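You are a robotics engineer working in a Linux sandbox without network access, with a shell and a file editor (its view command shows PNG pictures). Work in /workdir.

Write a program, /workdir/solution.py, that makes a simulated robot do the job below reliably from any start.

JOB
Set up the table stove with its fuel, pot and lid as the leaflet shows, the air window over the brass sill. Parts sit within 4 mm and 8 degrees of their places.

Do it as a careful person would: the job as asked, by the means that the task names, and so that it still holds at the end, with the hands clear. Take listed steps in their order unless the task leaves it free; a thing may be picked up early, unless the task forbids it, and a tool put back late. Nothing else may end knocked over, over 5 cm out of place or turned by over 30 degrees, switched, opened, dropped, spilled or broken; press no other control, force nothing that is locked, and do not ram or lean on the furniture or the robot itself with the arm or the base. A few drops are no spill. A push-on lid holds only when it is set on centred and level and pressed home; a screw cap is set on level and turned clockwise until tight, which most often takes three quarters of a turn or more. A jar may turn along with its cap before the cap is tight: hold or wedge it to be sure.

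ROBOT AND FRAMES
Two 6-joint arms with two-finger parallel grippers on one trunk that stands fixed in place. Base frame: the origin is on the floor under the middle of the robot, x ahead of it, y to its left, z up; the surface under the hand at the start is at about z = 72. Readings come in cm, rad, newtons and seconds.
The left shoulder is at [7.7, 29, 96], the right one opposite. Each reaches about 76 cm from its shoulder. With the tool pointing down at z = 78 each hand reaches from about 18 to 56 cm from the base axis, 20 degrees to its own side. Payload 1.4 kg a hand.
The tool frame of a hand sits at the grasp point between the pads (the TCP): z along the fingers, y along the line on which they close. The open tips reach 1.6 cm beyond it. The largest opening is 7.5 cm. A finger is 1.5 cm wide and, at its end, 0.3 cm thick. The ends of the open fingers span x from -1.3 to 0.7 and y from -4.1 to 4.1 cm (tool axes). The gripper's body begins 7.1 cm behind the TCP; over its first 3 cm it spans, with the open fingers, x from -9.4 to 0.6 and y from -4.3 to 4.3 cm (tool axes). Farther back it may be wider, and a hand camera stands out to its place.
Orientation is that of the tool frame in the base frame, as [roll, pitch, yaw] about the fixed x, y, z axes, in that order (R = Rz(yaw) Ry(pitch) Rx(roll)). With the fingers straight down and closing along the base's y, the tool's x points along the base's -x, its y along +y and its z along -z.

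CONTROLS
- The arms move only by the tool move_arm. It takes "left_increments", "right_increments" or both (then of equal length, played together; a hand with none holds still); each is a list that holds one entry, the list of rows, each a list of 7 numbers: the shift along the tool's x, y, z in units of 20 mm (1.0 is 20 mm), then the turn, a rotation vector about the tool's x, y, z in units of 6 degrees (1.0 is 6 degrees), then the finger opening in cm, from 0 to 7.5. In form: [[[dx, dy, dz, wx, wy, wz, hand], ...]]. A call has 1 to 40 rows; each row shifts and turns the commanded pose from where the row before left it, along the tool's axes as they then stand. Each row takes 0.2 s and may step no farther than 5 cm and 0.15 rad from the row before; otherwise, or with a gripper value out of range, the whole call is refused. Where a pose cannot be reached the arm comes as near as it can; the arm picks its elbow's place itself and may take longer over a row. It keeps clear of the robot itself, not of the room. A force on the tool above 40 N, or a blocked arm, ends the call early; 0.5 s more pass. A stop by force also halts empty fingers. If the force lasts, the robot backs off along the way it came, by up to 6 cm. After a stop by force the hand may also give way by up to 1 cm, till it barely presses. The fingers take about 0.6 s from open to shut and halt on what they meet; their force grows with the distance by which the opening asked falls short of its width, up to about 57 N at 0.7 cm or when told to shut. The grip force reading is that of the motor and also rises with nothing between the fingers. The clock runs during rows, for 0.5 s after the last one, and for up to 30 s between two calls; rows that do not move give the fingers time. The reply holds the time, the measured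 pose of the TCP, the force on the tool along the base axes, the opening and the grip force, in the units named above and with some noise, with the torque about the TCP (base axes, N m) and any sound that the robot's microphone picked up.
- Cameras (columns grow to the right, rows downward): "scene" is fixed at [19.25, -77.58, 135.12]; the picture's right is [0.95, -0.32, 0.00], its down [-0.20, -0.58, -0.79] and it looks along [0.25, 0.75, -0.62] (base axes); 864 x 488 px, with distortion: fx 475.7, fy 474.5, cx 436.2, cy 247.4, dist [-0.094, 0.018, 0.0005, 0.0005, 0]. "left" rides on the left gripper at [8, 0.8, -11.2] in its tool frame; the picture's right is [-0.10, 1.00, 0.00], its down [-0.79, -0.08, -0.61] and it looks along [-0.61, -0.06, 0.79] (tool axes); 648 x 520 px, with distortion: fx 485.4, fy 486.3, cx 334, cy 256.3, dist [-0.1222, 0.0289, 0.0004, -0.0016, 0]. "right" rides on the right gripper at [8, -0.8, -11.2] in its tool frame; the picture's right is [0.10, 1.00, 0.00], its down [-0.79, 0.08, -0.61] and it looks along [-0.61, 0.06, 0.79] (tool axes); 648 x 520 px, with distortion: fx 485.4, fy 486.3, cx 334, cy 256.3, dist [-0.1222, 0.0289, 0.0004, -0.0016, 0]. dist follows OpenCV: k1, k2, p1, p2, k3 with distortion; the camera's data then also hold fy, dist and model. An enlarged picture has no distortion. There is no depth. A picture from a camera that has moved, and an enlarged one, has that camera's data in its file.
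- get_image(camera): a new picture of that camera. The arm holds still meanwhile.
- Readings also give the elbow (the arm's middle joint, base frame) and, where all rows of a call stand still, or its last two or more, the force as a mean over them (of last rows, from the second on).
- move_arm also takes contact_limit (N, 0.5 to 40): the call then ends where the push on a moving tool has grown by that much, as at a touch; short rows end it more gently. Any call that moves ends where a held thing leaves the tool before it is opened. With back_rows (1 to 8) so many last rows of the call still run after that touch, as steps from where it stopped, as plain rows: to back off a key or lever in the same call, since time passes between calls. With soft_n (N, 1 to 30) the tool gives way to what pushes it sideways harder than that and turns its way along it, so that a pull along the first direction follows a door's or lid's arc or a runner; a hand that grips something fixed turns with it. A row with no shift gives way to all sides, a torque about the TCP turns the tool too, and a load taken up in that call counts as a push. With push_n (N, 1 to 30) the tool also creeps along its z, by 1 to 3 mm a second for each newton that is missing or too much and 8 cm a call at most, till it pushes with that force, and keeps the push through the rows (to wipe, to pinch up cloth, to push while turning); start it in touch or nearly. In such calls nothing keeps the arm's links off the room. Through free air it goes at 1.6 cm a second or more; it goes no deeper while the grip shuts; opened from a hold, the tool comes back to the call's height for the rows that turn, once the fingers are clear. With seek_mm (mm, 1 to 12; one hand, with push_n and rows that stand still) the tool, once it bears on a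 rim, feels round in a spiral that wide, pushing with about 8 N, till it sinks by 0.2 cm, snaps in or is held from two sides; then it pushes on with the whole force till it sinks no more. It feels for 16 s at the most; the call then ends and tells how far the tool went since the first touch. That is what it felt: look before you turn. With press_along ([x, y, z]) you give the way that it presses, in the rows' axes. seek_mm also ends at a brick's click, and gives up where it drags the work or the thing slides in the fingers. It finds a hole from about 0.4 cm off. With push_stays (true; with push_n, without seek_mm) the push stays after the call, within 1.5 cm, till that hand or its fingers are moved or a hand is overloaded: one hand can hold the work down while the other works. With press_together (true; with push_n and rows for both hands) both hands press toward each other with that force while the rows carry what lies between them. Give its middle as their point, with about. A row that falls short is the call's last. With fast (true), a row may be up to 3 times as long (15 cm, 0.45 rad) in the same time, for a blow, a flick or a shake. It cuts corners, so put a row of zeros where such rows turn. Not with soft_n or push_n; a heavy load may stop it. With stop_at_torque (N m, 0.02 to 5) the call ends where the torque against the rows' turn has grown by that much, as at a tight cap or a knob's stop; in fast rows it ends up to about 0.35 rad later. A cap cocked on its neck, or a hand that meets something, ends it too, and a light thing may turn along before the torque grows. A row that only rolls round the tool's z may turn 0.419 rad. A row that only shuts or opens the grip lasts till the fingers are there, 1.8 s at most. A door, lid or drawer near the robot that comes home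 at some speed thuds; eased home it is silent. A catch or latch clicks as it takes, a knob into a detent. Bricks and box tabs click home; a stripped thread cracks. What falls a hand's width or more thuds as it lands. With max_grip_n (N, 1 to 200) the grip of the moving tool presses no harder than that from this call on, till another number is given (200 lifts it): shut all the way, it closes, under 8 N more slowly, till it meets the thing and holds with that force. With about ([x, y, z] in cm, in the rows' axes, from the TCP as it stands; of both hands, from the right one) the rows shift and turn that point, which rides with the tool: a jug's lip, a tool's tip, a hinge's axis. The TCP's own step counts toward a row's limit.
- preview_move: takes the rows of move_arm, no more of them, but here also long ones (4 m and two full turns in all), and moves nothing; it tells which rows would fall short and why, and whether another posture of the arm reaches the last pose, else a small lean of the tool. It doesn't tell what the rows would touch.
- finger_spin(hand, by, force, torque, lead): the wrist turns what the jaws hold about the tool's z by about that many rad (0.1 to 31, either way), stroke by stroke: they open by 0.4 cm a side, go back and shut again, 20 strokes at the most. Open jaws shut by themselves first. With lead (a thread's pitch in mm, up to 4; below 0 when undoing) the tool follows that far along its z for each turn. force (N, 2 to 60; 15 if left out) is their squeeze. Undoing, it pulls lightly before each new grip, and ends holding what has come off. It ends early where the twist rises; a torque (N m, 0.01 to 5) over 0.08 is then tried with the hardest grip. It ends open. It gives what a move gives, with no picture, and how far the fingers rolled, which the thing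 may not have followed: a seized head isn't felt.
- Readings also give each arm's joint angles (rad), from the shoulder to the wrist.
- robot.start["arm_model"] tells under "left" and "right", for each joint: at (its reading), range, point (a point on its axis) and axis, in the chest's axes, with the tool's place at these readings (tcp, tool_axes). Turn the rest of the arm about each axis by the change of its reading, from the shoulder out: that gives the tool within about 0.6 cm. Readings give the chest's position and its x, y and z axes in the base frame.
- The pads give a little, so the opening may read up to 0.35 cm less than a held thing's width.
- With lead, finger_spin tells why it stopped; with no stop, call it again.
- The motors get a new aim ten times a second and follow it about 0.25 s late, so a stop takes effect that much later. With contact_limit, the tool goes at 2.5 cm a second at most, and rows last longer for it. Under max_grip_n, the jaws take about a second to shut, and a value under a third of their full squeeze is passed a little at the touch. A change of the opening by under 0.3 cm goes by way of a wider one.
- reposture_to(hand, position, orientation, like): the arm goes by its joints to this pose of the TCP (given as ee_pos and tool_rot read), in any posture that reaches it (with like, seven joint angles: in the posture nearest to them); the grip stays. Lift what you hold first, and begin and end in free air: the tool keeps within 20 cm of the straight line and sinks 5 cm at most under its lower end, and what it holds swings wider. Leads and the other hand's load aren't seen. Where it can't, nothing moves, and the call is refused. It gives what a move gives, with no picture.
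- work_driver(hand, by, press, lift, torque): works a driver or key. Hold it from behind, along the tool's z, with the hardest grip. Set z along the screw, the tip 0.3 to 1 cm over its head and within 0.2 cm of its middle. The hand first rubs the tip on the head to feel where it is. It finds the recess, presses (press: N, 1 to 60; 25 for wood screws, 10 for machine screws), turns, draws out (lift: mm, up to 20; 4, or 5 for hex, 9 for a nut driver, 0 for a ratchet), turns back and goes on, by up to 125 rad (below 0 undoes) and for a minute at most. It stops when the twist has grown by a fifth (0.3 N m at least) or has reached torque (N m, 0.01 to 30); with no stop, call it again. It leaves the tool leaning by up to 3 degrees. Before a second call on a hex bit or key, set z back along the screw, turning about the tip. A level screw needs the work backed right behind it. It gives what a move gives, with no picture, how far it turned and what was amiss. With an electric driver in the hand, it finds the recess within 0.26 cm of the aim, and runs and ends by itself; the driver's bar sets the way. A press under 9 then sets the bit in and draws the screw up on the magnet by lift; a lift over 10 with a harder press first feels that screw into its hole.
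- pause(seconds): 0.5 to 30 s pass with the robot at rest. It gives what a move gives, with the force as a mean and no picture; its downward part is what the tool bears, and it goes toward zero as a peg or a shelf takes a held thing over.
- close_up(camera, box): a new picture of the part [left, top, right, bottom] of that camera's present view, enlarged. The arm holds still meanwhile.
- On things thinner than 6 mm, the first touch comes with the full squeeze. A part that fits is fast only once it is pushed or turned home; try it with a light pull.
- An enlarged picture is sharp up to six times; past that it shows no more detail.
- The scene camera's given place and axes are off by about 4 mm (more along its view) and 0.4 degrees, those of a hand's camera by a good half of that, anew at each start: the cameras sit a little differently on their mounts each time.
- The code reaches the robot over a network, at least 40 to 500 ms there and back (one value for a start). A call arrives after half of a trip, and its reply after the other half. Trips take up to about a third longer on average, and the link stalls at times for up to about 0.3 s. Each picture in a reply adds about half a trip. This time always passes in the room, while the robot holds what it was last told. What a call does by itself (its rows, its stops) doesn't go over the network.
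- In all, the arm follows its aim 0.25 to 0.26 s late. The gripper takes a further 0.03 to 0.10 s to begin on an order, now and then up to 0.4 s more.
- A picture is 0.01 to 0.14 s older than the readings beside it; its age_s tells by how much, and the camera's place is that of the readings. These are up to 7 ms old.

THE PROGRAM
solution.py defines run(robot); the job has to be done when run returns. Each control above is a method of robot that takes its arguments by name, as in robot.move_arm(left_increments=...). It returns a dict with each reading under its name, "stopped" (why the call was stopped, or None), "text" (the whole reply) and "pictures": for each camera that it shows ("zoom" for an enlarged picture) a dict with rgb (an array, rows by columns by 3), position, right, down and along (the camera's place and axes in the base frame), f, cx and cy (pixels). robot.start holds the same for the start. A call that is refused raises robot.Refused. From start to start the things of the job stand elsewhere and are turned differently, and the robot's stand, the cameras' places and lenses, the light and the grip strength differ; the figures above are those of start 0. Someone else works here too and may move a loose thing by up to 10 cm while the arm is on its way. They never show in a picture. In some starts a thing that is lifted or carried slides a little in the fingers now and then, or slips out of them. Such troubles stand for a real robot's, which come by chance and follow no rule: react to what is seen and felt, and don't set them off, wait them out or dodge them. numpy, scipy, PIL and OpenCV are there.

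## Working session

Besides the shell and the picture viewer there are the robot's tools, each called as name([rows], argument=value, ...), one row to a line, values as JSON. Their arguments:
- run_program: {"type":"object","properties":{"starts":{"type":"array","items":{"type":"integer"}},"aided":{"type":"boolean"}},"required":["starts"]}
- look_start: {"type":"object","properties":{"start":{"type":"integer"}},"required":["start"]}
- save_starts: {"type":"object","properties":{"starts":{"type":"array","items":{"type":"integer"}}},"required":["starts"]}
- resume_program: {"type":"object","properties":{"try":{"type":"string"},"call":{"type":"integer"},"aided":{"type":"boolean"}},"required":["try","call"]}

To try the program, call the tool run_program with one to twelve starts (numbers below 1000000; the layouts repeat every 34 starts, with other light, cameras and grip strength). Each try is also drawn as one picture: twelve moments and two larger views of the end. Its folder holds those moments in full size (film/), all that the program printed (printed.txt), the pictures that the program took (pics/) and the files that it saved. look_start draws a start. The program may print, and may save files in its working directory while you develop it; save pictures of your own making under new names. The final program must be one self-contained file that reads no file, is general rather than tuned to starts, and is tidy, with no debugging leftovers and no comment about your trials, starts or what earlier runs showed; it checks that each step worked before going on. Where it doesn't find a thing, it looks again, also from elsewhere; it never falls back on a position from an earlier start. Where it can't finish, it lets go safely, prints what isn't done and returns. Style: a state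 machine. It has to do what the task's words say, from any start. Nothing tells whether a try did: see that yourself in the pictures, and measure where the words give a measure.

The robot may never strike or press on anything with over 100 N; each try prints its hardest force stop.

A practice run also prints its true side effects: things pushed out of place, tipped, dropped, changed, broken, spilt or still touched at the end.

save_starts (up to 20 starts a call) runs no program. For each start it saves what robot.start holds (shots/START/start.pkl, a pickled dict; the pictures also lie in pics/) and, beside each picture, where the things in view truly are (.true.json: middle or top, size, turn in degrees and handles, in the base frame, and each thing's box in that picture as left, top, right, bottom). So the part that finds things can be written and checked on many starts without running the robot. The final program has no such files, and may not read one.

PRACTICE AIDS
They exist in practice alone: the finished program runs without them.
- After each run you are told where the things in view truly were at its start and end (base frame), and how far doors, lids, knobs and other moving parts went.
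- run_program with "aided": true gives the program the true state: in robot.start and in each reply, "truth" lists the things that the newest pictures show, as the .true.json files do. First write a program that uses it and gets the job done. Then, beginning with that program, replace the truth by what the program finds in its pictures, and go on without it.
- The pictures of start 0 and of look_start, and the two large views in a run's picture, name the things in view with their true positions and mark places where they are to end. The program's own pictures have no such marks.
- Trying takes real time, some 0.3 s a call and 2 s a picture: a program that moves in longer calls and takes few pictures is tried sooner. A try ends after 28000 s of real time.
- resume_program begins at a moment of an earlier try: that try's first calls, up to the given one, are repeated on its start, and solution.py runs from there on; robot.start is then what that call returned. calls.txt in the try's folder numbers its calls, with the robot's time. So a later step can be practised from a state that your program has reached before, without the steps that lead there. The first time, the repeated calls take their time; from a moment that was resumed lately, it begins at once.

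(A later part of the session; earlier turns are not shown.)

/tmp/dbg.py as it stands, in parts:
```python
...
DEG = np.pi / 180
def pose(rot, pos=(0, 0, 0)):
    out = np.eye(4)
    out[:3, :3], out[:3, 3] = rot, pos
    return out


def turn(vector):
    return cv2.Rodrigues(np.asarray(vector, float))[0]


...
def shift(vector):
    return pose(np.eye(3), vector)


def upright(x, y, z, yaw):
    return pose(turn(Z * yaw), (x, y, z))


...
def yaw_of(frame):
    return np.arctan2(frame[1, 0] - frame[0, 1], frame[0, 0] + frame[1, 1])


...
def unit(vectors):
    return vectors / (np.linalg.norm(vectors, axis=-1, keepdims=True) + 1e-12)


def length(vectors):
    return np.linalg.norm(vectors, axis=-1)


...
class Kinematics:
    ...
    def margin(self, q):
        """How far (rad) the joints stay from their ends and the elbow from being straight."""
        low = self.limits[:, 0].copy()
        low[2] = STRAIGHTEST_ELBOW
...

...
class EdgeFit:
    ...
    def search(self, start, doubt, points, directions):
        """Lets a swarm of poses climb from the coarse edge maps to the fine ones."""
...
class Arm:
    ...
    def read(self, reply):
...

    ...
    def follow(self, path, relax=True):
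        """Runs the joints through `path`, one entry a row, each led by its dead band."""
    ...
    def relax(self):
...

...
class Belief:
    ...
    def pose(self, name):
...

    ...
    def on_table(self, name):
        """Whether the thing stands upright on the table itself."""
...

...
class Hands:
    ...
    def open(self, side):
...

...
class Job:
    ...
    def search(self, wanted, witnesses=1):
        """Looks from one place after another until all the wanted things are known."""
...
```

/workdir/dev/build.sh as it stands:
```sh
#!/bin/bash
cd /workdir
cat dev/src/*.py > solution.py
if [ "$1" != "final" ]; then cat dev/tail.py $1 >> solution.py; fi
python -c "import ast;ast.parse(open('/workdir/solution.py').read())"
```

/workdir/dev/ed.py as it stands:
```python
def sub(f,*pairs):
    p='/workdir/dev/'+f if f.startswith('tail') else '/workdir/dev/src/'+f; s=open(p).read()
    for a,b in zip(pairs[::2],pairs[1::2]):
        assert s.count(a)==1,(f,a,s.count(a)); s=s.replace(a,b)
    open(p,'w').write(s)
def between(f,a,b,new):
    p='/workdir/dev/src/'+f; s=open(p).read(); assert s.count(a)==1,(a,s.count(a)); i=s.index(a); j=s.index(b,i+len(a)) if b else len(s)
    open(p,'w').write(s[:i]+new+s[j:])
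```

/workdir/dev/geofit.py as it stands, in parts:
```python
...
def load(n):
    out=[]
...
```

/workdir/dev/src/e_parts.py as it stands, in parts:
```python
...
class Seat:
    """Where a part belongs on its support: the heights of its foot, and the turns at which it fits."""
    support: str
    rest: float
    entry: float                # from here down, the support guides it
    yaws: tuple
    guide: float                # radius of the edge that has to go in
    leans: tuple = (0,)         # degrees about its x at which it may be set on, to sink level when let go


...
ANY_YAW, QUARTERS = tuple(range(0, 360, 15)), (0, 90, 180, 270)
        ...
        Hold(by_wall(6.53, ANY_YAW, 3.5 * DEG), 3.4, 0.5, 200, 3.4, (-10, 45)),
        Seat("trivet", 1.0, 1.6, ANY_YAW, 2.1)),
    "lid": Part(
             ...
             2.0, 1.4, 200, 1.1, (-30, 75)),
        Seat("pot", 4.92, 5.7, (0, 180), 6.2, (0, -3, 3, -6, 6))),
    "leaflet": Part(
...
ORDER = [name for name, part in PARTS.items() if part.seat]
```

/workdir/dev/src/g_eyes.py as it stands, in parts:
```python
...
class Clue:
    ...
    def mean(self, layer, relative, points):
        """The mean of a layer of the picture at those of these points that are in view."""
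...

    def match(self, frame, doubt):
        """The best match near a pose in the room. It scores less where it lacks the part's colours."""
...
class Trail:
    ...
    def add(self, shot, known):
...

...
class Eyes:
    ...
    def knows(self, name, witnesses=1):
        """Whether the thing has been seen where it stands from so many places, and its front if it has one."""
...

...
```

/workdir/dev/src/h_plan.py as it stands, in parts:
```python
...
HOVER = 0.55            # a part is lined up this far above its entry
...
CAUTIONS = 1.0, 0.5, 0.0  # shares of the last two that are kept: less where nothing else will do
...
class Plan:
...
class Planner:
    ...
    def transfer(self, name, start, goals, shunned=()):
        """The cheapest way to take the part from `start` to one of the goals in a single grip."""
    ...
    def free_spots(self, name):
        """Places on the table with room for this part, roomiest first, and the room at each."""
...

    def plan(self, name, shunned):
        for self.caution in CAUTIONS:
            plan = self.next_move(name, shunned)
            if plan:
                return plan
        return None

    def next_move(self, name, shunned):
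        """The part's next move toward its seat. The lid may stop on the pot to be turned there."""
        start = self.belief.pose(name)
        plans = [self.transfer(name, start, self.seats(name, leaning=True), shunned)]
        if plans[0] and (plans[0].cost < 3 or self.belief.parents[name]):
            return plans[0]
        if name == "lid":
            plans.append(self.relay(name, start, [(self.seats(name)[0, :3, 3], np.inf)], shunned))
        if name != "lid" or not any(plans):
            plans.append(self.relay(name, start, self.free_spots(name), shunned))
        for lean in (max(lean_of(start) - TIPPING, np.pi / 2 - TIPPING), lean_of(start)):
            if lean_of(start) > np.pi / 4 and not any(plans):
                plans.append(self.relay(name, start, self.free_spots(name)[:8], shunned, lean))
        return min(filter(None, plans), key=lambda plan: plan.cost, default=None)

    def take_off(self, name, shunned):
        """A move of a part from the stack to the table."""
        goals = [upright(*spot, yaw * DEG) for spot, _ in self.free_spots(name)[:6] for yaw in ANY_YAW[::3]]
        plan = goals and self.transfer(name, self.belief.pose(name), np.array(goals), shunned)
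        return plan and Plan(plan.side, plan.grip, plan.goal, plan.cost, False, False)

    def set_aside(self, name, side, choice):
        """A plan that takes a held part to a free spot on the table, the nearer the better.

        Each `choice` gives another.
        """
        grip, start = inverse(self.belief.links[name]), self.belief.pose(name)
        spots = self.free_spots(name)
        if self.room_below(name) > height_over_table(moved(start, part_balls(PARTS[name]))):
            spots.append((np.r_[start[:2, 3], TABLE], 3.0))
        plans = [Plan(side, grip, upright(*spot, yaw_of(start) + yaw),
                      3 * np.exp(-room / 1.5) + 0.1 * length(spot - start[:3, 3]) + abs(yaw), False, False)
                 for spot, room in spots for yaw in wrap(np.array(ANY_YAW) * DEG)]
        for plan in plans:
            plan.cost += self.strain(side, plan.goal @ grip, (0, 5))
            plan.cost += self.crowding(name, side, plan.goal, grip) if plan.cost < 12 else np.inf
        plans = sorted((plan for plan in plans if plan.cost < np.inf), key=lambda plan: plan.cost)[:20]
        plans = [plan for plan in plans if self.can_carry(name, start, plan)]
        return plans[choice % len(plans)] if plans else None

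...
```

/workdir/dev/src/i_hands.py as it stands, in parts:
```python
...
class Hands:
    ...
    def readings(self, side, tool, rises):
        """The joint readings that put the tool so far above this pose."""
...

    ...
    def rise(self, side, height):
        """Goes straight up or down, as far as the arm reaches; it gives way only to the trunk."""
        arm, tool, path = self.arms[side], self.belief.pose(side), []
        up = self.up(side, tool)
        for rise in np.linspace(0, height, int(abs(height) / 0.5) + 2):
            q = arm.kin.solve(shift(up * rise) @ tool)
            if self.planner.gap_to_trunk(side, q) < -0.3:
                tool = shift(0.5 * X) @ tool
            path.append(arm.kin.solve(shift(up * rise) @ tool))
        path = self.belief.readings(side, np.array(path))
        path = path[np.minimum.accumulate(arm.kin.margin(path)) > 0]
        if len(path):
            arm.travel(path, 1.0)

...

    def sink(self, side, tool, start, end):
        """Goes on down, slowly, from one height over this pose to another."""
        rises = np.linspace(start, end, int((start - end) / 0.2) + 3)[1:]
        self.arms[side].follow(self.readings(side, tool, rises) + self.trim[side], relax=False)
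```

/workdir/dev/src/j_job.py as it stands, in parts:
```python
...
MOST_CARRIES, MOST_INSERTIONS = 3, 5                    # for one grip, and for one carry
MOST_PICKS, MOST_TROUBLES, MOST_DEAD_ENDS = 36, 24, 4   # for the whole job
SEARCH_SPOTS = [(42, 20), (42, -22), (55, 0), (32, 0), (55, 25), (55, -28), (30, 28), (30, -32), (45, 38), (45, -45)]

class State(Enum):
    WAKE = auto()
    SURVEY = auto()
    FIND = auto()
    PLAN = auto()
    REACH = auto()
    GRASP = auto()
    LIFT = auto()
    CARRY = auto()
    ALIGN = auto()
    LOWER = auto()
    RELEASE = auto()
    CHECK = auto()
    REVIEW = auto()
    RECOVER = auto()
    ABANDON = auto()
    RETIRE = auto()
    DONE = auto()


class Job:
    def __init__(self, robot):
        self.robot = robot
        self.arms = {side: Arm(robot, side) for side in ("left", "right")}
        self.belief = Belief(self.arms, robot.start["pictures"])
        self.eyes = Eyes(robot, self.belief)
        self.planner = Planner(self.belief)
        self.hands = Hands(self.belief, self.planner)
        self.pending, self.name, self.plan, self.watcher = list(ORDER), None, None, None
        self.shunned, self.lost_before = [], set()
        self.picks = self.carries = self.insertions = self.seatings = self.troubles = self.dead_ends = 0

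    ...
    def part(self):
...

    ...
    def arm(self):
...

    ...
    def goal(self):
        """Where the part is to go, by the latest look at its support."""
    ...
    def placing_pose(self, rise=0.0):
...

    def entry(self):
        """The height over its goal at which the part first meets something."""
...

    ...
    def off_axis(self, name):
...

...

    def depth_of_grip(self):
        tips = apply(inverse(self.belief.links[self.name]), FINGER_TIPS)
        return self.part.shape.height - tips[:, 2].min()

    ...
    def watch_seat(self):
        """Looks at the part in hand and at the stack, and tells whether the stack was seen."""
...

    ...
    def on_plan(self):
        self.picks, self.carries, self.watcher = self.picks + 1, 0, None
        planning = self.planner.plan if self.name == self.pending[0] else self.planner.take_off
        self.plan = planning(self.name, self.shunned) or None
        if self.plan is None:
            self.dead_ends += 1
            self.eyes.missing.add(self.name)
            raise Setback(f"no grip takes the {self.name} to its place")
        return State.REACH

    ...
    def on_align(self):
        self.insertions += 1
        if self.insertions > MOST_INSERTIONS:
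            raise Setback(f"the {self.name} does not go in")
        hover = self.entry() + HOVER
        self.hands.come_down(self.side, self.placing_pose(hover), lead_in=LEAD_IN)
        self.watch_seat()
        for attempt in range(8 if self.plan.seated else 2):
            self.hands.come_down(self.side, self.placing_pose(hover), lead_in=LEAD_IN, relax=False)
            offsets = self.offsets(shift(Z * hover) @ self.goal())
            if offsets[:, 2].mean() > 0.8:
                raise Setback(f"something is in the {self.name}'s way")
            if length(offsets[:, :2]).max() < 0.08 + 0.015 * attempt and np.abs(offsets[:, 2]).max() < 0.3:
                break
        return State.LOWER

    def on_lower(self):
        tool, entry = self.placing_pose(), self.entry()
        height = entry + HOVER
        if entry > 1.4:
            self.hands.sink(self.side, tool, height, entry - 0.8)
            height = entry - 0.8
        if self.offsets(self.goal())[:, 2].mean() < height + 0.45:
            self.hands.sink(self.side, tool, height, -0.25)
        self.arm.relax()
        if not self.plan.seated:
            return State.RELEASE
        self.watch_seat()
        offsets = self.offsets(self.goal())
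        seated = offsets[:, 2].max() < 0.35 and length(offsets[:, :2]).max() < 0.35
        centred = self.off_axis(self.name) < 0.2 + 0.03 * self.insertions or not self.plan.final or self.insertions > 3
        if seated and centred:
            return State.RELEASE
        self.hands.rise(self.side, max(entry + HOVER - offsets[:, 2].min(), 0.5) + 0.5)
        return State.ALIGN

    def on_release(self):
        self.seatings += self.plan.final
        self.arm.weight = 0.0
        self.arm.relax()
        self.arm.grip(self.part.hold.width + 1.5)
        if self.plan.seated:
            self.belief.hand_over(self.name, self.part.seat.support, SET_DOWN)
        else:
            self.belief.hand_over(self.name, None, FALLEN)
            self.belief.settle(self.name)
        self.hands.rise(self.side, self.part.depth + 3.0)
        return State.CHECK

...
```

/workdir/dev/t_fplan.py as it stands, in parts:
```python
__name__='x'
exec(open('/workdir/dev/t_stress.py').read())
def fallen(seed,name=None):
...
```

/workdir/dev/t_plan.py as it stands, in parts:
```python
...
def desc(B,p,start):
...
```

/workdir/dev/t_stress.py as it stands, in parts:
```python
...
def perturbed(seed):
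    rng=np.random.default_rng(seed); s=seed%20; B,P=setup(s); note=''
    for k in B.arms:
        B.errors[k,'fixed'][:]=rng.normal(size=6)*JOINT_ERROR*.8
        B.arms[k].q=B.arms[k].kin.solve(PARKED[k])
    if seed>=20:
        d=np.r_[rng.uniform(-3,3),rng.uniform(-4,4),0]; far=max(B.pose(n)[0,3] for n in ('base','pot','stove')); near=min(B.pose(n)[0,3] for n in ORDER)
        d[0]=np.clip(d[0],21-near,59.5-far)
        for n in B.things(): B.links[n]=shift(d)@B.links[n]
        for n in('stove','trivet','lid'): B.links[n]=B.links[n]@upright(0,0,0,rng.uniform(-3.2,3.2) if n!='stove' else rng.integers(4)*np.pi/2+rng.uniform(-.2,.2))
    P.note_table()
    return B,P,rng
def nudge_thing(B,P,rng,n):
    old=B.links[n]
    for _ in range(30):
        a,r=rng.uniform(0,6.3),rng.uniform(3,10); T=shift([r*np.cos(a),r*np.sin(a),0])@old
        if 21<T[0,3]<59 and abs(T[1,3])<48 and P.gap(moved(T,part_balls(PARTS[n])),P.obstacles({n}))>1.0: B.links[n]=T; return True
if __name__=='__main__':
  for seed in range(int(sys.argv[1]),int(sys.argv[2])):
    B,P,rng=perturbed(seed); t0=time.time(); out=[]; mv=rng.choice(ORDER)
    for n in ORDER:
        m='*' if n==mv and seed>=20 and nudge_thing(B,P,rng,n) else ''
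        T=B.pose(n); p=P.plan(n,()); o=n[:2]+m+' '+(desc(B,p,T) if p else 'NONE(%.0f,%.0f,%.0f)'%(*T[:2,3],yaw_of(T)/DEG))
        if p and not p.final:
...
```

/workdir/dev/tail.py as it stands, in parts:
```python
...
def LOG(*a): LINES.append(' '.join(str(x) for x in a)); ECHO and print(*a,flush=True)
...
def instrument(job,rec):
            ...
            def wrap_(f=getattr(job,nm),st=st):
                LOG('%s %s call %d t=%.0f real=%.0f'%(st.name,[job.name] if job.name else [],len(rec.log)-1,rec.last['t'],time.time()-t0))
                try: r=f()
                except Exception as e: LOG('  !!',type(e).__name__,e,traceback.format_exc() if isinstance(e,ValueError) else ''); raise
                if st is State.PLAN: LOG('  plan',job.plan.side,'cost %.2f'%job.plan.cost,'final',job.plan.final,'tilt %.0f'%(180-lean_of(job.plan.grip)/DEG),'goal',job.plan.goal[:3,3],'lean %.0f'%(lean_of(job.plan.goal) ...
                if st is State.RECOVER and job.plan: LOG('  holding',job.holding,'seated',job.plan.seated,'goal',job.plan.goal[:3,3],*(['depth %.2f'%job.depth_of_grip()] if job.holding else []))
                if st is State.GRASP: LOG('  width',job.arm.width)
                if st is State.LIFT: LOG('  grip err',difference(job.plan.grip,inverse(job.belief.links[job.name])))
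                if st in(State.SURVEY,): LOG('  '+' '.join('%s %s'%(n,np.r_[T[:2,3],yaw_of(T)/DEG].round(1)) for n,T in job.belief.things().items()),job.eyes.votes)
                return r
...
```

```bash
cd /workdir; cp dev/old/solution_027.py solution.py; cat /tmp/w1.txt /tmp/w2.txt
```

```text
Trouble in CARRY: stopped in row 13 (right hand): the held thing left the tool; the commanded pose is now the measured one
stop: end
028_start32
   ['90', 'left'] new  [0.01 0.17 5.43] true [0.  0.2 5.5] tilt 0.3/0 | old  [0.01 0.16 5.43] 
   ['91', 'right'] new  [0.06 0.18 5.48] true [0.  0.1 5.5] tilt 0.2/0 | old  [0.05 0.19 5.49] 
   ['93', 'left'] new  [ 0.08 -0.47  4.76] true [ 0.  -0.4  4.8] tilt 0.5/1 | old  [ 0.07 -0.46  4.77] 
   ['94', 'right'] new  [ 0.05 -0.44  4.75] true [ 0.  -0.4  4.8] tilt 0.6/1 | old  [ 0.05 -0.42  4.76] 
   ['99', 'left'] new  [ 0.1  -0.02  2.6 ] true [0.  0.  2.7] tilt 0.2/0 | old  [ 0.09 -0.01  2.61] 
   ['100', 'right'] new  [0.08 0.02 2.61] true [0.  0.  2.7] tilt 0.2/0 | old  [0.15 0.23 2.51] 
stop: diverged at 74: get_image vs move_arm
026_start685
   ['58', 'left'] new  [-13.01  22.23   9.61] true [-12.5  22.5   9.7] tilt 0.1/0 | old  [-13.01  22.23   9.61] 
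   ['60', 'left'] new  [-5.91 10.05  9.55] true [-5.7 10.2  9.6] tilt 0.5/1 | old  [-5.91 10.05  9.55] 
   ['63', 'left'] new  [-0.02  0.36  5.56] true [0.  0.4 5.7] tilt 0.4/1 | old  [-0.02  0.36  5.57] 
   ['64', 'right'] new  [-0.04  0.45  5.67] true [0.  0.4 5.7] tilt 0.4/1 | old  [-0.03  0.45  5.66] 
   ['66', 'left'] new  [ 0.02 -0.15  4.41] true [ 0.  -0.2  4.5] tilt 0.3/1 | old  [ 0.02 -0.16  4.4 ] 
   ['67', 'right'] new  [ 0.01 -0.11  4.44] true [ 0.  -0.2  4.5] tilt 0.3/1 | old  [0.07 0.09 4.36] 
stop: diverged at 52: get_image vs move_arm
026_start681
   ['34', 'right'] new  [0.14 0.24 3.97] true [0.1 0.3 4. ] tilt 0.4/0 | old  [0.14 0.25 3.97] 
   ['35', 'left'] new  [0.12 0.23 3.95] true [0.1 0.3 4. ] tilt 0.4/0 | old  [0.12 0.23 3.95] 
   ['43', 'right'] new  [0.1  0.08 0.11] true [0.1 0.1 0.2] tilt 0.2/0 | old  [0.1  0.08 0.11] 
   ['44', 'left'] new  [0.06 0.03 0.11] true [0.1 0.1 0.2] tilt 0.2/0 | old  [0.06 0.03 0.11] 
   ['48', 'right'] new  [0.08 0.08 0.08] true [0.1 0.1 0.2] tilt 0.3/0 | old  [0.08 0.08 0.08] 
   ['49', 'left'] new  [0.04 0.03 0.12] true [0.1 0.1 0.2] tilt 0.1/0 | old  [0.04 0.03 0.12] 
stop: end
025_start360
   ['98', 'left'] new  [ 0.07 -0.04  7.24] true [ 0.1 -0.1  7.2] tilt 0.1/1 | old  [ 0.07 -0.04  7.25] 
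   ['99', 'right'] new  [ 0.12 -0.09  7.18] true [ 0.1 -0.1  7.2] tilt 0.1/1 | old  [ 0.12 -0.09  7.18] 
   ['101', 'left'] new  [-0.24  0.06  5.93] true [-0.3  0.   6. ] tilt 0.3/1 | old  [-0.23  0.05  5.93] 
   ['102', 'right'] new  [-0.2   0.03  5.92] true [-0.2  0.   6. ] tilt 0.3/1 | old  [-0.2   0.03  5.92] 
   ['106', 'left'] new  [-0.21  0.14  4.35] true [-0.1  0.   4.3] tilt 0.8/1 | old  [-0.21  0.14  4.35] 
   ['107', 'right'] new  [-0.08 -0.01  4.21] true [-0.1  0.   4.3] tilt 0.5/1 | old  [-0.18 -0.26  4.34] 
stop: end
025_start359
   ['65', 'right'] new  [-0.04  0.18  5.39] true [-0.1  0.1  5.5] tilt 0.9/1 | old  [0.01 0.17 5.36] 
   ['66', 'left'] new  [-0.1   0.11  5.45] true [-0.1  0.1  5.5] tilt 0.8/1 | old  [-0.05  0.1   5.43] 
   ['68', 'right'] new  [0.07 0.31 4.6 ] true [0.1 0.3 4.6] tilt 0.3/0 | old  [0.13 0.29 4.57] 
   ['69', 'left'] new  [0.05 0.29 4.59] true [0.1 0.3 4.6] tilt 0.4/0 | old  [0.1  0.27 4.56] 
   ['74', 'right'] new  [ 0.05 -0.    2.6 ] true [ 0.1 -0.1  2.7] tilt 0.1/0 | old  [ 0.11 -0.    2.56] 
   ['75', 'left'] new  [ 0.05 -0.03  2.6 ] true [ 0.1 -0.1  2.7] tilt 0.2/0 | old  [ 0.19 -0.21  2.48] 
stop: end
025_start343
   ['101', 'left'] new  [ 0.02 -0.03  6.87] true [ 0.  -0.1  6.6] tilt 3.1/3 | old  [-0.01 -0.05  6.73] 
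   ['102', 'right'] new  [ 0.04 -0.08  6.57] true [ 0.  -0.1  6.6] tilt 2.0/3 | old  [ 0.03 -0.06  6.58] 
   ['104', 'left'] new  [-0.15 -0.14  5.95] true [-0.1 -0.1  6. ] tilt 0.5/1 | old  [-0.13 -0.12  6.  ] 
   ['105', 'right'] new  [-0.15 -0.15  5.92] true [-0.1 -0.1  6. ] tilt 0.7/1 | old  [-0.15 -0.13  5.92] 
   ['111', 'left'] new  [ 0.16 -0.04  4.63] true [ 0.2 -0.1  4.3] tilt 4.5/1 | old  [ 0.18 -0.02  4.49] 
   ['112', 'right'] new  [ 0.16 -0.13  4.26] true [ 0.2 -0.1  4.3] tilt 0.5/1 | old  [ 0.11 -0.24  4.33] 
```

```bash
cd /workdir; export OMP_NUM_THREADS=1 OPENBLAS_NUM_THREADS=1; cat > dev/t_elbow.py <<'EOF'
import re,glob,pickle,numpy as np
rows=[]
for f in sorted(glob.glob('/workdir/runs/02[2-8]_*/log.txt')):
    rec=pickle.load(open(f.replace('log.txt','record.pkl'),'rb')); cur=None
    for l in open(f):
        m=re.match(r"([A-Z]+) \[(?:'(\w+)')?\] call (\d+)",l)
        if l.startswith('  plan'): w=l.split(); hand,cost,final,tilt=w[1],float(w[3]),w[5],int(w[7])
        if m:
            st=m[1]; cur=None
            if st=='ALIGN' and final=='True':
                r=next(rec[i][2] for i in range(int(m[3])+1,len(rec)) if rec[i][0]=='move_arm')
                cur=dict(part=m[2],elbow=r[hand+'_joint angles'][3],tilt=tilt,downs=0,miss=[],stuck=0,run=f.split('/')[-2],cost=cost); rows.append(cur); last=cur
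        if cur and 'down miss' in l: cur['downs']+=1; cur['miss'].append(np.linalg.norm([float(x) for x in l.split('[')[1].split(']')[0].split()]))
        m=re.search(r'max xy (\S+) z (\S+)\.\.(\S+)',l)
        if m and st=='LOWER' and final=='True': last['stuck']=float(m[3])>.35
for lo,hi in((0,.9),(.9,1.05),(1.05,1.2),(1.2,1.4),(1.4,1.7),(1.7,3)):
    R=[r for r in rows if lo<=r['elbow']<hi]
    if R: print(lo,hi,len(R),'downs %.1f first miss %.2f stuck %.2f'%(np.mean([r['downs'] for r in R]),np.mean([r['miss'][0] for r in R if r['miss']]),np.mean([r['stuck'] for r in R])))
for lo,hi in((0,20),(20,26),(26,31),(31,36),(36,41),(41,90)):
    R=[r for r in rows if lo<=r['tilt']<hi]
    if R: print('tilt',lo,hi,len(R),'downs %.1f stuck %.2f'%(np.mean([r['downs'] for r in R]),np.mean([r['stuck'] for r in R])))
for r in sorted(rows,key=lambda r:r['elbow'])[:24]: print(r['run'],r['part'],r['elbow'],r['tilt'],r['cost'],r['downs'],r['stuck'],np.round(r['miss'],2))
EOF
python dev/t_elbow.py
```

```text
0 0.9 6 downs 4.3 first miss 0.32 stuck 0.00
0.9 1.05 11 downs 3.5 first miss 0.26 stuck 0.09
1.05 1.2 45 downs 3.7 first miss 0.30 stuck 0.11
1.2 1.4 123 downs 3.8 first miss 0.28 stuck 0.08
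1.4 1.7 100 downs 3.8 first miss 0.28 stuck 0.09
1.7 3 31 downs 3.5 first miss 0.26 stuck 0.16
tilt 0 20 24 downs 3.5 stuck 0.08
tilt 20 26 146 downs 3.9 stuck 0.05
tilt 26 31 34 downs 3.5 stuck 0.03
tilt 31 36 60 downs 3.6 stuck 0.18
tilt 36 41 24 downs 4.2 stuck 0.12
tilt 41 90 28 downs 3.4 stuck 0.21
024_start21 lid 0.82 45 4.5 7 False [0.24 0.14 0.17 0.34 0.11 0.3  0.1 ]
022_start1 lid 0.826 30 3.97 4 False [0.26 0.3  0.15 0.08]
026_start701 lid 0.831 45 4.09 4 False [0.26 0.27 0.29 0.12]
025_start346 lid 0.855 25 4.58 2 False [0.22 0.08]
025_start350 lid 0.855 45 3.53 6 False [0.44 0.4  0.12 0.13 0.2  0.09]
026_start703 lid 0.897 60 3.52 3 False [0.47 0.21 0.16]
025_start343 tablet 0.969 20 3.06 4 False [0.19 0.14 0.27 0.05]
022_start16 lid 0.981 60 3.05 4 False [0.25 0.33 0.27 0.18]
026_start703 tablet 0.983 45 3.81 3 False [0.39 0.27 0.2 ]
025_start347 lid 0.99 65 3.45 3 False [0.09 0.23 0.09]
028_start32 lid 0.993 35 2.45 3 False [0.47 0.26 0.14]
025_start343 tablet 1.002 20 3.06 4 False [0.13 0.18 0.19 0.15]
026_start703 tablet 1.002 45 3.81 4 True [0.34 0.31 0.44 0.09]
026_start684 lid 1.004 40 2.28 4 False [0.28 0.29 0.23 0.07]
022_start2 lid 1.011 15 3.7 2 False [0.36 0.09]
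026_start682 lid 1.016 15 3.72 2 False [0.17 0.26]
022_start4 lid 1.037 40 2.25 5 False [0.15 0.22 0.18 0.16 0.08]
025_start348 lid 1.051 60 2.89 3 False [0.57 0.12 0.04]
026_start693 lid 1.051 0 6.49 3 False [0.47 0.14 0.08]
022_start13 lid 1.058 0 6.44 4 False [0.09 0.12 0.2  0.09]
026_start681 cup 1.065 35 1.19 5 False [0.23 0.13 0.45 0.22 0.23]
026_start681 cup 1.066 35 1.19 3 False [0.36 0.18 0.09]
026_start681 cup 1.068 35 1.19 3 False [0.27 0.18 0.03]
026_start680 trivet 1.07 35 1.09 8 False [0.56 0.23 0.2  0.15 0.34 0.26 0.17 0.16]
```

```bash
cd /workdir; export OMP_NUM_THREADS=1 OPENBLAS_NUM_THREADS=1; python - <<'EOF'
exec(open('/workdir/dev/ed.py').read())
sub('e_parts.py','''    leans: tuple = (0,)         # degrees about its x at which it may be set on, to sink level when let go
''','''    loose: bool = False         # its play and that of the parts below add up to more than is allowed
    leans: tuple = (0,)         # degrees about its x at which it may be set on, to sink level when let go
''','Seat("trivet", 1.0, 1.6, ANY_YAW, 2.1))','Seat("trivet", 1.0, 1.6, ANY_YAW, 2.1, True))',
'(0, 180), 6.2, (0, -3','(0, 180), 6.2, True, (0, -3')
sub('i_hands.py','''        path = path[np.minimum.accumulate(arm.kin.margin(path)) > 0]
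''','''        margins = arm.kin.margin(path)
        path = path[np.minimum.accumulate(margins) > np.clip(margins[0] - 0.02, -0.3, 0.06)]
''')
between('i_hands.py','    def sink(self',None,'''    def sink(self, side, tool, start, end, sway=0 * X):
        """Goes on down, slowly, from one height over this pose to another, circling twice round the point `sway`."""
        shares = np.linspace(0, 1, int((start - end) / 0.2) + (22 if sway.any() else 3))[1:]
        path = [self.readings(side, shift(sway - turn(Z * 4 * np.pi * share) @ sway) @ tool,
                              [start + share * (end - start)])[0] for share in shares]
        self.arms[side].follow(path + self.trim[side], relax=False)
''')
between('h_plan.py','    def plan(self, name, shunned):','    def next_move','''    def warily(self, planning, *arguments):
        """The first plan that turns up as the caution is lessened."""
        for self.caution in CAUTIONS:
            plan = planning(*arguments)
            if plan:
                return plan
        return None

''')
between('h_plan.py','    def take_off(self','    def set_aside','''    def put_away(self, name, shunned, spots):
        """A move of a part to one of these free spots on the table."""
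        goals = [upright(*spot, yaw * DEG) for spot, _ in spots for yaw in ANY_YAW[::3]]
        plan = goals and self.transfer(name, self.belief.pose(name), np.array(goals), shunned)
        return plan and Plan(plan.side, plan.grip, plan.goal, plan.cost, False, False)

    def make_room(self, name, others):
        """One of the other loose parts, and a move of it after which the named one can be taken."""
        place, links = self.belief.pose(name)[:3, 3], self.belief.links
        for other in sorted(others, key=lambda other: length(links[other][:3, 3] - place))[:2]:
            for spot, room in self.free_spots(other)[:6]:
                stood, links[other] = links[other], upright(*spot, yaw_of(links[other]))
                helps = self.warily(self.next_move, name, ())
                links[other] = stood
                plan = helps and self.warily(self.put_away, other, (), [(spot, room)])
                if plan:
                    return other, plan
        return name, None

''')
sub('j_job.py','''    LOWER = auto()
''','''    LOWER = auto()
    VERIFY = auto()
    ROCK = auto()
''','''MOST_PICKS, MOST_TROUBLES, MOST_DEAD_ENDS = 36, 24, 4   # for the whole job
''','''MOST_PICKS, MOST_TROUBLES, MOST_DEAD_ENDS = 36, 24, 6   # for the whole job
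SWAY = 0.22                                             # radius of the circles that free a caught part
''','''        self.shunned, self.lost_before = [], set()
''','''        self.shunned, self.lost_before, self.rocked = [], set(), False
''','''        planning = self.planner.plan if self.name == self.pending[0] else self.planner.take_off
        self.plan = planning(self.name, self.shunned) or None
        if self.plan is None:
            self.dead_ends += 1
            self.eyes.missing.add(self.name)
''','''        planner = self.planner
        if self.name == self.pending[0]:
            self.plan = planner.warily(planner.next_move, self.name, self.shunned)
        else:
            self.plan = planner.warily(planner.put_away, self.name, self.shunned, planner.free_spots(self.name)[:6])
        if self.plan is None:
            self.dead_ends += 1
            loose = [name for name in self.pending
                     if name != self.name and self.eyes.knows(name) and self.belief.on_table(name)]
            self.name, self.plan = planner.make_room(self.name, loose)
        if self.plan is None:
            self.eyes.missing.add(self.name)
''','''        self.insertions += 1
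        if self.insertions > MOST_INSERTIONS:
''','''        self.insertions, self.rocked = self.insertions + 1, False
        if self.insertions > MOST_INSERTIONS:
            self.carries = max(self.carries, MOST_CARRIES)
            self.shunned.append((self.side, self.plan.grip))
''','''    def depth_of_grip(self):''','''    def push_in(self, height, sway=0 * X):
        """Lowers the part from this height over its goal; from high up, only as long as it follows."""
        tool, stop = self.placing_pose(), height - 1.35 if height > 1.95 else -0.25
        self.hands.sink(self.side, tool, height, stop, sway)
        if stop > 0 and self.offsets(self.goal())[:, 2].mean() < stop + 0.45:
            self.hands.sink(self.side, tool, stop, -0.25)
        self.arm.relax()

    def depth_of_grip(self):''')
between('j_job.py','    def on_lower(self):','    def on_release','''    def on_lower(self):
        self.push_in(self.entry() + HOVER)
        return State.VERIFY if self.plan.seated else State.RELEASE

    def on_verify(self):
        """Looks whether the part is down in its seat."""
        self.watch_seat()
        offsets = self.offsets(self.goal())
        high, aside = offsets[:, 2].max(), length(offsets[:, :2]).max()
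        choosy = self.part.seat.loose and self.plan.final and self.insertions <= 3
        if high < 0.35 and aside < 0.4 and not (choosy and self.off_axis(self.name) > 0.2 + 0.03 * self.insertions):
            return State.RELEASE
        if 0.35 <= high < self.entry() and aside < 0.4 and not self.rocked:
            return State.ROCK
        self.hands.rise(self.side, max(self.entry() + HOVER - offsets[:, 2].min(), 0.5) + 0.5)
        return State.ALIGN

    def on_rock(self):
        """Works the part off the edge on which it has caught, toward the middle of its seat."""
        self.rocked = True
        offset = self.offsets(self.goal()).mean(axis=0)
        self.push_in(offset[2], -SWAY * unit(offset * [1, 1, 0]))
        return State.VERIFY

''')
sub('tail.py',"if st is State.PLAN: LOG('  plan',job.plan.side,","if st is State.PLAN: LOG('  plan',job.plan.side,")
s=open('/workdir/dev/t_stress.py').read()
s=s.replace("s=seed%20","s=seed%34").replace("if seed>=20:","if seed>=34:").replace("seed>=20 and","seed>=34 and").replace("21<T[0,3]<59","21<T[0,3]<(64.5 if n in('pan','cup','tablet') else 60)")
s=s.replace("T=B.pose(n); p=P.plan(n,());","""T=B.pose(n); p=P.warily(P.next_move,n,())
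        if not p:
            other,mv_=P.make_room(n,ORDER[ORDER.index(n)+1:])
            if mv_: out.append('ROOM %s %s to %s'%(other,desc(B,mv_,B.pose(other)),mv_.goal[:2,3].round())); B.links[other]=mv_.goal; p=P.warily(P.next_move,n,())
       """).replace("mv=rng.choice(ORDER)","mv=rng.choice(ORDER[:3]+ORDER)")
open('/workdir/dev/t_stress.py','w').write(s)
EOF
dev/build.sh; awk 'length>120' dev/src/*.py; sed -n 20,32p dev/t_stress.py
(timeout 170 python dev/t_stress.py 27 34 > /tmp/s1.txt 2>&1 &); timeout 170 python dev/t_stress.py 20 27 > /tmp/s2.txt 2>&1; sleep 15; cat /tmp/s2.txt /tmp/s1.txt
```

```text
if __name__=='__main__':
  for seed in range(int(sys.argv[1]),int(sys.argv[2])):
    B,P,rng=perturbed(seed); t0=time.time(); out=[]; mv=rng.choice(ORDER[:3]+ORDER)
    for n in ORDER:
        m='*' if n==mv and seed>=34 and nudge_thing(B,P,rng,n) else ''
        T=B.pose(n); p=P.warily(P.next_move,n,())
        if not p:
            other,mv_=P.make_room(n,ORDER[ORDER.index(n)+1:])
            if mv_: out.append('ROOM %s %s to %s'%(other,desc(B,mv_,B.pose(other)),mv_.goal[:2,3].round())); B.links[other]=mv_.goal; p=P.warily(P.next_move,n,())
        o=n[:2]+m+' '+(desc(B,p,T) if p else 'NONE(%.0f,%.0f,%.0f)'%(*T[:2,3],yaw_of(T)/DEG))
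        if p and not p.final:
            p2=P.transfer(n,p.goal,P.seats(n,True)); o+='>'+desc(B,p2,p.goal); last=p2
        else: last=p
20 3s [42. -1.] pa r t20 c0.3|cu l t15 c0.4|ta l t20 c0.2|st l t20 c0.4|tr l t-10 c3.9>l t20 c0.2|po r t20 c0.2|li r t25 c3.0
21 1s [55. -8.] pa r t25 c0.4|cu l t40 c1.2|ta r t35 c0.8|st l t20 c2.6>r t30 c0.8|tr r t25 c0.8|po r t25 c0.4|li r t45 c3.6
22 2s [47. -6.] pa r t20 c0.2|cu r t35 c1.1|ta l t30 c0.8|st l t20 c2.3>r t30 c0.6|tr r t20 c0.6|po r t25 c0.3|li r t25 c1.2
23 3s [ 56. -12.] pa r t25 c0.3|cu r t45 c2.1|ta l t45 c3.5|st l t25 c2.9>r t30 c1.2|tr r t25 c0.6|po r t25 c0.3|li r t30 c6.0>r t65 c4.0
24 1s [45.  1.] pa r t20 c0.2|cu l t20 c0.8|ta r t30 c0.5|st l t20 c0.9|tr l t35 c2.6|po r t25 c0.3|li r t25 c3.1
25 1s [52. -2.] pa l t30 c0.6|cu l t30 c0.7|ta l t35 c0.8|st l t35 c1.1|tr r t30 c0.5|po r t25 c0.4|li r t45 c3.3
26 2s [50.  1.] pa l t25 c0.5|cu l t35 c0.7|ta r t30 c0.5|st l t25 c0.4|tr r t30 c0.7|po r t25 c0.4|li r t45 c4.7
27 7s [ 56. -13.] pa r t25 c0.3|cu r t35 c0.8|ROOM stove l t25 c0.3 to [44. 14.]|ta l t45 c3.1|st r t35 c1.0|tr r t25 c0.6|po r t25 c0.3|li r t35 c6.0>l t75 c3.9
28 2s [46. -9.] pa r t-20 c2.3|cu r t35 c0.7|ta r t-20 c2.3|st l t20 c2.1>l t30 c0.8|tr r t5 c1.5|po r t20 c0.2|li r t20 c2.0
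29 1s [ 56. -17.] pa r t25 c0.3|cu l t35 c2.1>r t25 c0.3|ta r t45 c3.0|st r t35 c0.7|tr r t20 c1.0|po r t25 c0.3|li r t25 c1.2
30 0s [47. -9.] pa r t20 c0.2|cu l t35 c0.9|ta r t30 c1.2|st l t30 c0.8|tr r t20 c0.4|po r t20 c0.2|li r t30 c1.6
31 0s [44. -2.] pa r t15 c0.6|cu r t30 c0.6|ta l t20 c0.6|st l t30 c0.9|tr r t20 c1.7|po r t25 c0.3|li r t30 c1.6
32 1s [ 55. -10.] pa r t25 c0.3|cu l t45 c1.5|ta r t35 c0.6|st l t20 c2.6>r t30 c1.0|tr r t25 c0.6|po r t25 c0.4|li r t40 c2.9
33 1s [44. -1.] pa r t25 c0.3|cu l t20 c0.3|ta l t-20 c2.3|st l t25 c0.6|tr r t20 c0.6|po r t20 c0.2|li r t-15 c5.4
```

```bash
cd /workdir; export OMP_NUM_THREADS=1 OPENBLAS_NUM_THREADS=1; python - <<'EOF'
exec(open('/workdir/dev/ed.py').read())
sub('i_hands.py','np.clip(margins[0] - 0.02, -0.3, 0.06)','np.clip(margins[0] - 0.02, -0.3, 0)')
EOF
dev/build.sh; (nohup nice python dev/t_stress.py 34 204 > /tmp/s1.txt 2>&1 &); sleep 3
```

```text
(no output)
```

run_program(starts=[27,32,66,29,348,61], aided=true)

```text
start 27: the program ran to its end; ended at 962 s after 437 calls; force stops 0; side effects: none; picture: runs/031_start27/film.png
truly, at the start (base frame, cm): slate stove base middle [55.6, -13.0, 74.3], turned -88.0 degrees; round ash pan middle [37.4, 6.0, 72.9], turned 26.0 degrees; brass fire cup middle [40.1, 18.8, 73.5], turned -103.0 degrees; blue fuel tablet middle [64.2, 11.7, 73.2], turned 94.0 degrees; clay stove middle [52.9, 9.3, 76.1], turned -19.0 degrees; iron cross trivet middle [36.4, -11.9, 72.8], turned -64.0 degrees; black stew pot middle [55.8, -37.7, 74.9], turned -108.0 degrees; wooden pot lid middle [36.7, -40.2, 73.9], turned 96.0 degrees
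truly, at the end (base frame, cm): slate stove base middle [55.6, -13.0, 74.3], turned -88.0 degrees; round ash pan middle [55.7, -13.1, 74.5], turned 28.0 degrees; brass fire cup middle [55.7, -13.1, 76.9], turned -112.0 degrees; blue fuel tablet middle [55.7, -13.2, 78.6], turned 126.0 degrees; clay stove middle [55.7, -13.1, 77.7], turned -87.0 degrees; iron cross trivet middle [55.7, -13.2, 81.8], turned -87.0 degrees; black stew pot middle [55.7, -13.3, 84.8], turned -106.0 degrees; wooden pot lid middle [55.6, -13.2, 88.8], turned 91.0 degrees
Trouble in CARRY: stopped in row 12 (right hand): the held thing left the tool; the commanded pose is now the measured one
The stove is set up.

start 32: the program ran to its end; ended at 907 s after 350 calls; force stops 0; side effects: none; picture: runs/031_start32/film.png
truly, at the start (base frame, cm): slate stove base middle [55.0, -9.6, 74.3], turned -102.0 degrees; round ash pan middle [36.3, 7.9, 72.9], turned -108.0 degrees; brass fire cup middle [50.0, 21.8, 73.5], turned 163.0 degrees; blue fuel tablet middle [38.0, 17.8, 73.2], turned -153.0 degrees; clay stove middle [51.2, 9.2, 76.1], turned 97.0 degrees; iron cross trivet middle [34.6, -15.0, 72.8], turned -43.0 degrees; black stew pot middle [57.3, -31.6, 74.9], turned 104.0 degrees; wooden pot lid middle [37.3, -44.1, 73.9], turned -116.0 degrees
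truly, at the end (base frame, cm): slate stove base middle [55.0, -9.6, 74.3], turned -102.0 degrees; round ash pan middle [55.0, -9.6, 74.5], turned -105.0 degrees; brass fire cup middle [54.9, -9.6, 76.9], turned 165.0 degrees; blue fuel tablet middle [55.0, -9.6, 78.6], turned -163.0 degrees; clay stove middle [54.9, -9.7, 77.7], turned -102.0 degrees; iron cross trivet middle [54.9, -9.7, 81.8], turned -102.0 degrees; black stew pot middle [54.9, -9.8, 84.8], turned 107.0 degrees; wooden pot lid middle [54.9, -9.6, 88.8], turned -102.0 degrees
Trouble in LIFT: the stove did not come along
Trouble in LIFT: stopped in row 9 (right hand): the held thing left the tool; the commanded pose is now the measured one
The stove is set up.

start 66: the program ran to its end; ended at 713 s after 306 calls; force stops 0; side effects: none; picture: runs/031_start66/film.png
truly, at the start (base frame, cm): slate stove base middle [55.0, -9.6, 74.3], turned -102.0 degrees; round ash pan middle [36.3, 7.9, 72.9], turned -108.0 degrees; brass fire cup middle [50.0, 21.8, 73.5], turned 163.0 degrees; blue fuel tablet middle [38.0, 17.8, 73.2], turned -153.0 degrees; clay stove middle [51.2, 9.2, 76.1], turned 97.0 degrees; iron cross trivet middle [34.6, -15.0, 72.8], turned -43.0 degrees; black stew pot middle [57.3, -31.6, 74.9], turned 104.0 degrees; wooden pot lid middle [37.3, -44.1, 73.9], turned -116.0 degrees
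truly, at the end (base frame, cm): slate stove base middle [55.0, -9.6, 74.3], turned -102.0 degrees; round ash pan middle [55.0, -9.6, 74.5], turned -105.0 degrees; brass fire cup middle [55.0, -9.6, 76.9], turned 166.0 degrees; blue fuel tablet middle [55.0, -9.7, 78.6], turned -165.0 degrees; clay stove middle [55.0, -9.7, 77.7], turned -102.0 degrees; iron cross trivet middle [55.0, -9.7, 81.8], turned -102.0 degrees; black stew pot middle [55.0, -9.7, 84.8], turned 110.0 degrees; wooden pot lid middle [55.0, -9.6, 88.8], turned -102.0 degrees
The stove is set up.

start 29: the program ran to its end; ended at 630 s after 306 calls; force stops 0; side effects: none; picture: runs/031_start29/film.png
truly, at the start (base frame, cm): slate stove base middle [55.7, -17.1, 74.3], turned -178.0 degrees; round ash pan middle [36.4, 6.7, 72.9], turned 168.0 degrees; brass fire cup middle [63.0, 19.6, 73.5], turned 77.0 degrees; blue fuel tablet middle [44.8, 24.5, 73.2], turned -108.0 degrees; clay stove middle [53.0, 6.5, 76.1], turned -163.0 degrees; iron cross trivet middle [33.8, -21.9, 72.8], turned -35.0 degrees; black stew pot middle [55.2, -39.4, 74.9], turned 160.0 degrees; wooden pot lid middle [34.0, -39.7, 73.9], turned -178.0 degrees
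truly, at the end (base frame, cm): slate stove base middle [55.7, -17.1, 74.3], turned -178.0 degrees; round ash pan middle [55.7, -17.1, 74.5], turned 172.0 degrees; brass fire cup middle [55.7, -17.1, 76.9], turned 81.0 degrees; blue fuel tablet middle [55.6, -17.0, 78.6], turned -136.0 degrees; clay stove middle [55.7, -17.1, 77.7], turned -177.0 degrees; iron cross trivet middle [55.7, -17.1, 81.8], turned -87.0 degrees; black stew pot middle [55.8, -17.1, 84.8], turned 163.0 degrees; wooden pot lid middle [55.8, -17.3, 88.8], turned -177.0 degrees
The stove is set up.

start 348: the program ran to its end; ended at 905 s after 354 calls; force stops 0; side effects: none; picture: runs/031_start348/film.png
truly, at the start (base frame, cm): slate stove base middle [54.6, -3.0, 74.3], turned -87.0 degrees; round ash pan middle [39.4, 22.8, 72.9], turned 11.0 degrees; brass fire cup middle [29.4, 30.1, 73.5], turned -93.0 degrees; blue fuel tablet middle [47.8, 33.1, 73.2], turned 41.0 degrees; clay stove middle [56.5, 20.4, 76.1], turned 104.0 degrees; iron cross trivet middle [34.4, -4.7, 72.8], turned -50.0 degrees; black stew pot middle [57.6, -31.4, 74.9], turned -81.0 degrees; wooden pot lid middle [36.8, -28.2, 73.9], turned -109.0 degrees
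truly, at the end (base frame, cm): slate stove base middle [54.6, -3.0, 74.3], turned -87.0 degrees; round ash pan middle [54.7, -3.0, 74.5], turned 43.0 degrees; brass fire cup middle [54.7, -3.0, 76.9], turned -61.0 degrees; blue fuel tablet middle [54.8, -3.0, 78.6], turned 44.0 degrees; clay stove middle [54.6, -2.9, 77.7], turned -87.0 degrees; iron cross trivet middle [54.7, -2.9, 81.8], turned -87.0 degrees; black stew pot middle [54.7, -3.0, 84.8], turned -77.0 degrees; wooden pot lid middle [54.7, -3.0, 88.8], turned -87.0 degrees
The stove is set up.

start 61: the program ran to its end; ended at 840 s after 379 calls; force stops 0; side effects: none; picture: runs/031_start61/film.png
truly, at the start (base frame, cm): slate stove base middle [55.6, -13.0, 74.3], turned -88.0 degrees; round ash pan middle [37.4, 6.0, 72.9], turned 26.0 degrees; brass fire cup middle [40.1, 18.8, 73.5], turned -103.0 degrees; blue fuel tablet middle [64.2, 11.7, 73.2], turned 94.0 degrees; clay stove middle [52.9, 9.3, 76.1], turned -19.0 degrees; iron cross trivet middle [36.4, -11.9, 72.8], turned -64.0 degrees; black stew pot middle [55.8, -37.7, 74.9], turned -108.0 degrees; wooden pot lid middle [36.7, -40.2, 73.9], turned 96.0 degrees
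truly, at the end (base frame, cm): slate stove base middle [55.6, -13.0, 74.3], turned -88.0 degrees; brass fire cup middle [55.6, -13.0, 76.9], turned -117.0 degrees; blue fuel tablet middle [55.7, -13.1, 78.6], turned 125.0 degrees; clay stove middle [55.6, -13.0, 77.7], turned -87.0 degrees; iron cross trivet middle [55.7, -13.0, 81.8], turned -87.0 degrees; black stew pot middle [55.8, -13.0, 84.8], turned -104.0 degrees; wooden pot lid middle [55.8, -13.0, 88.8], turned 90.0 degrees
The stove is set up.
```

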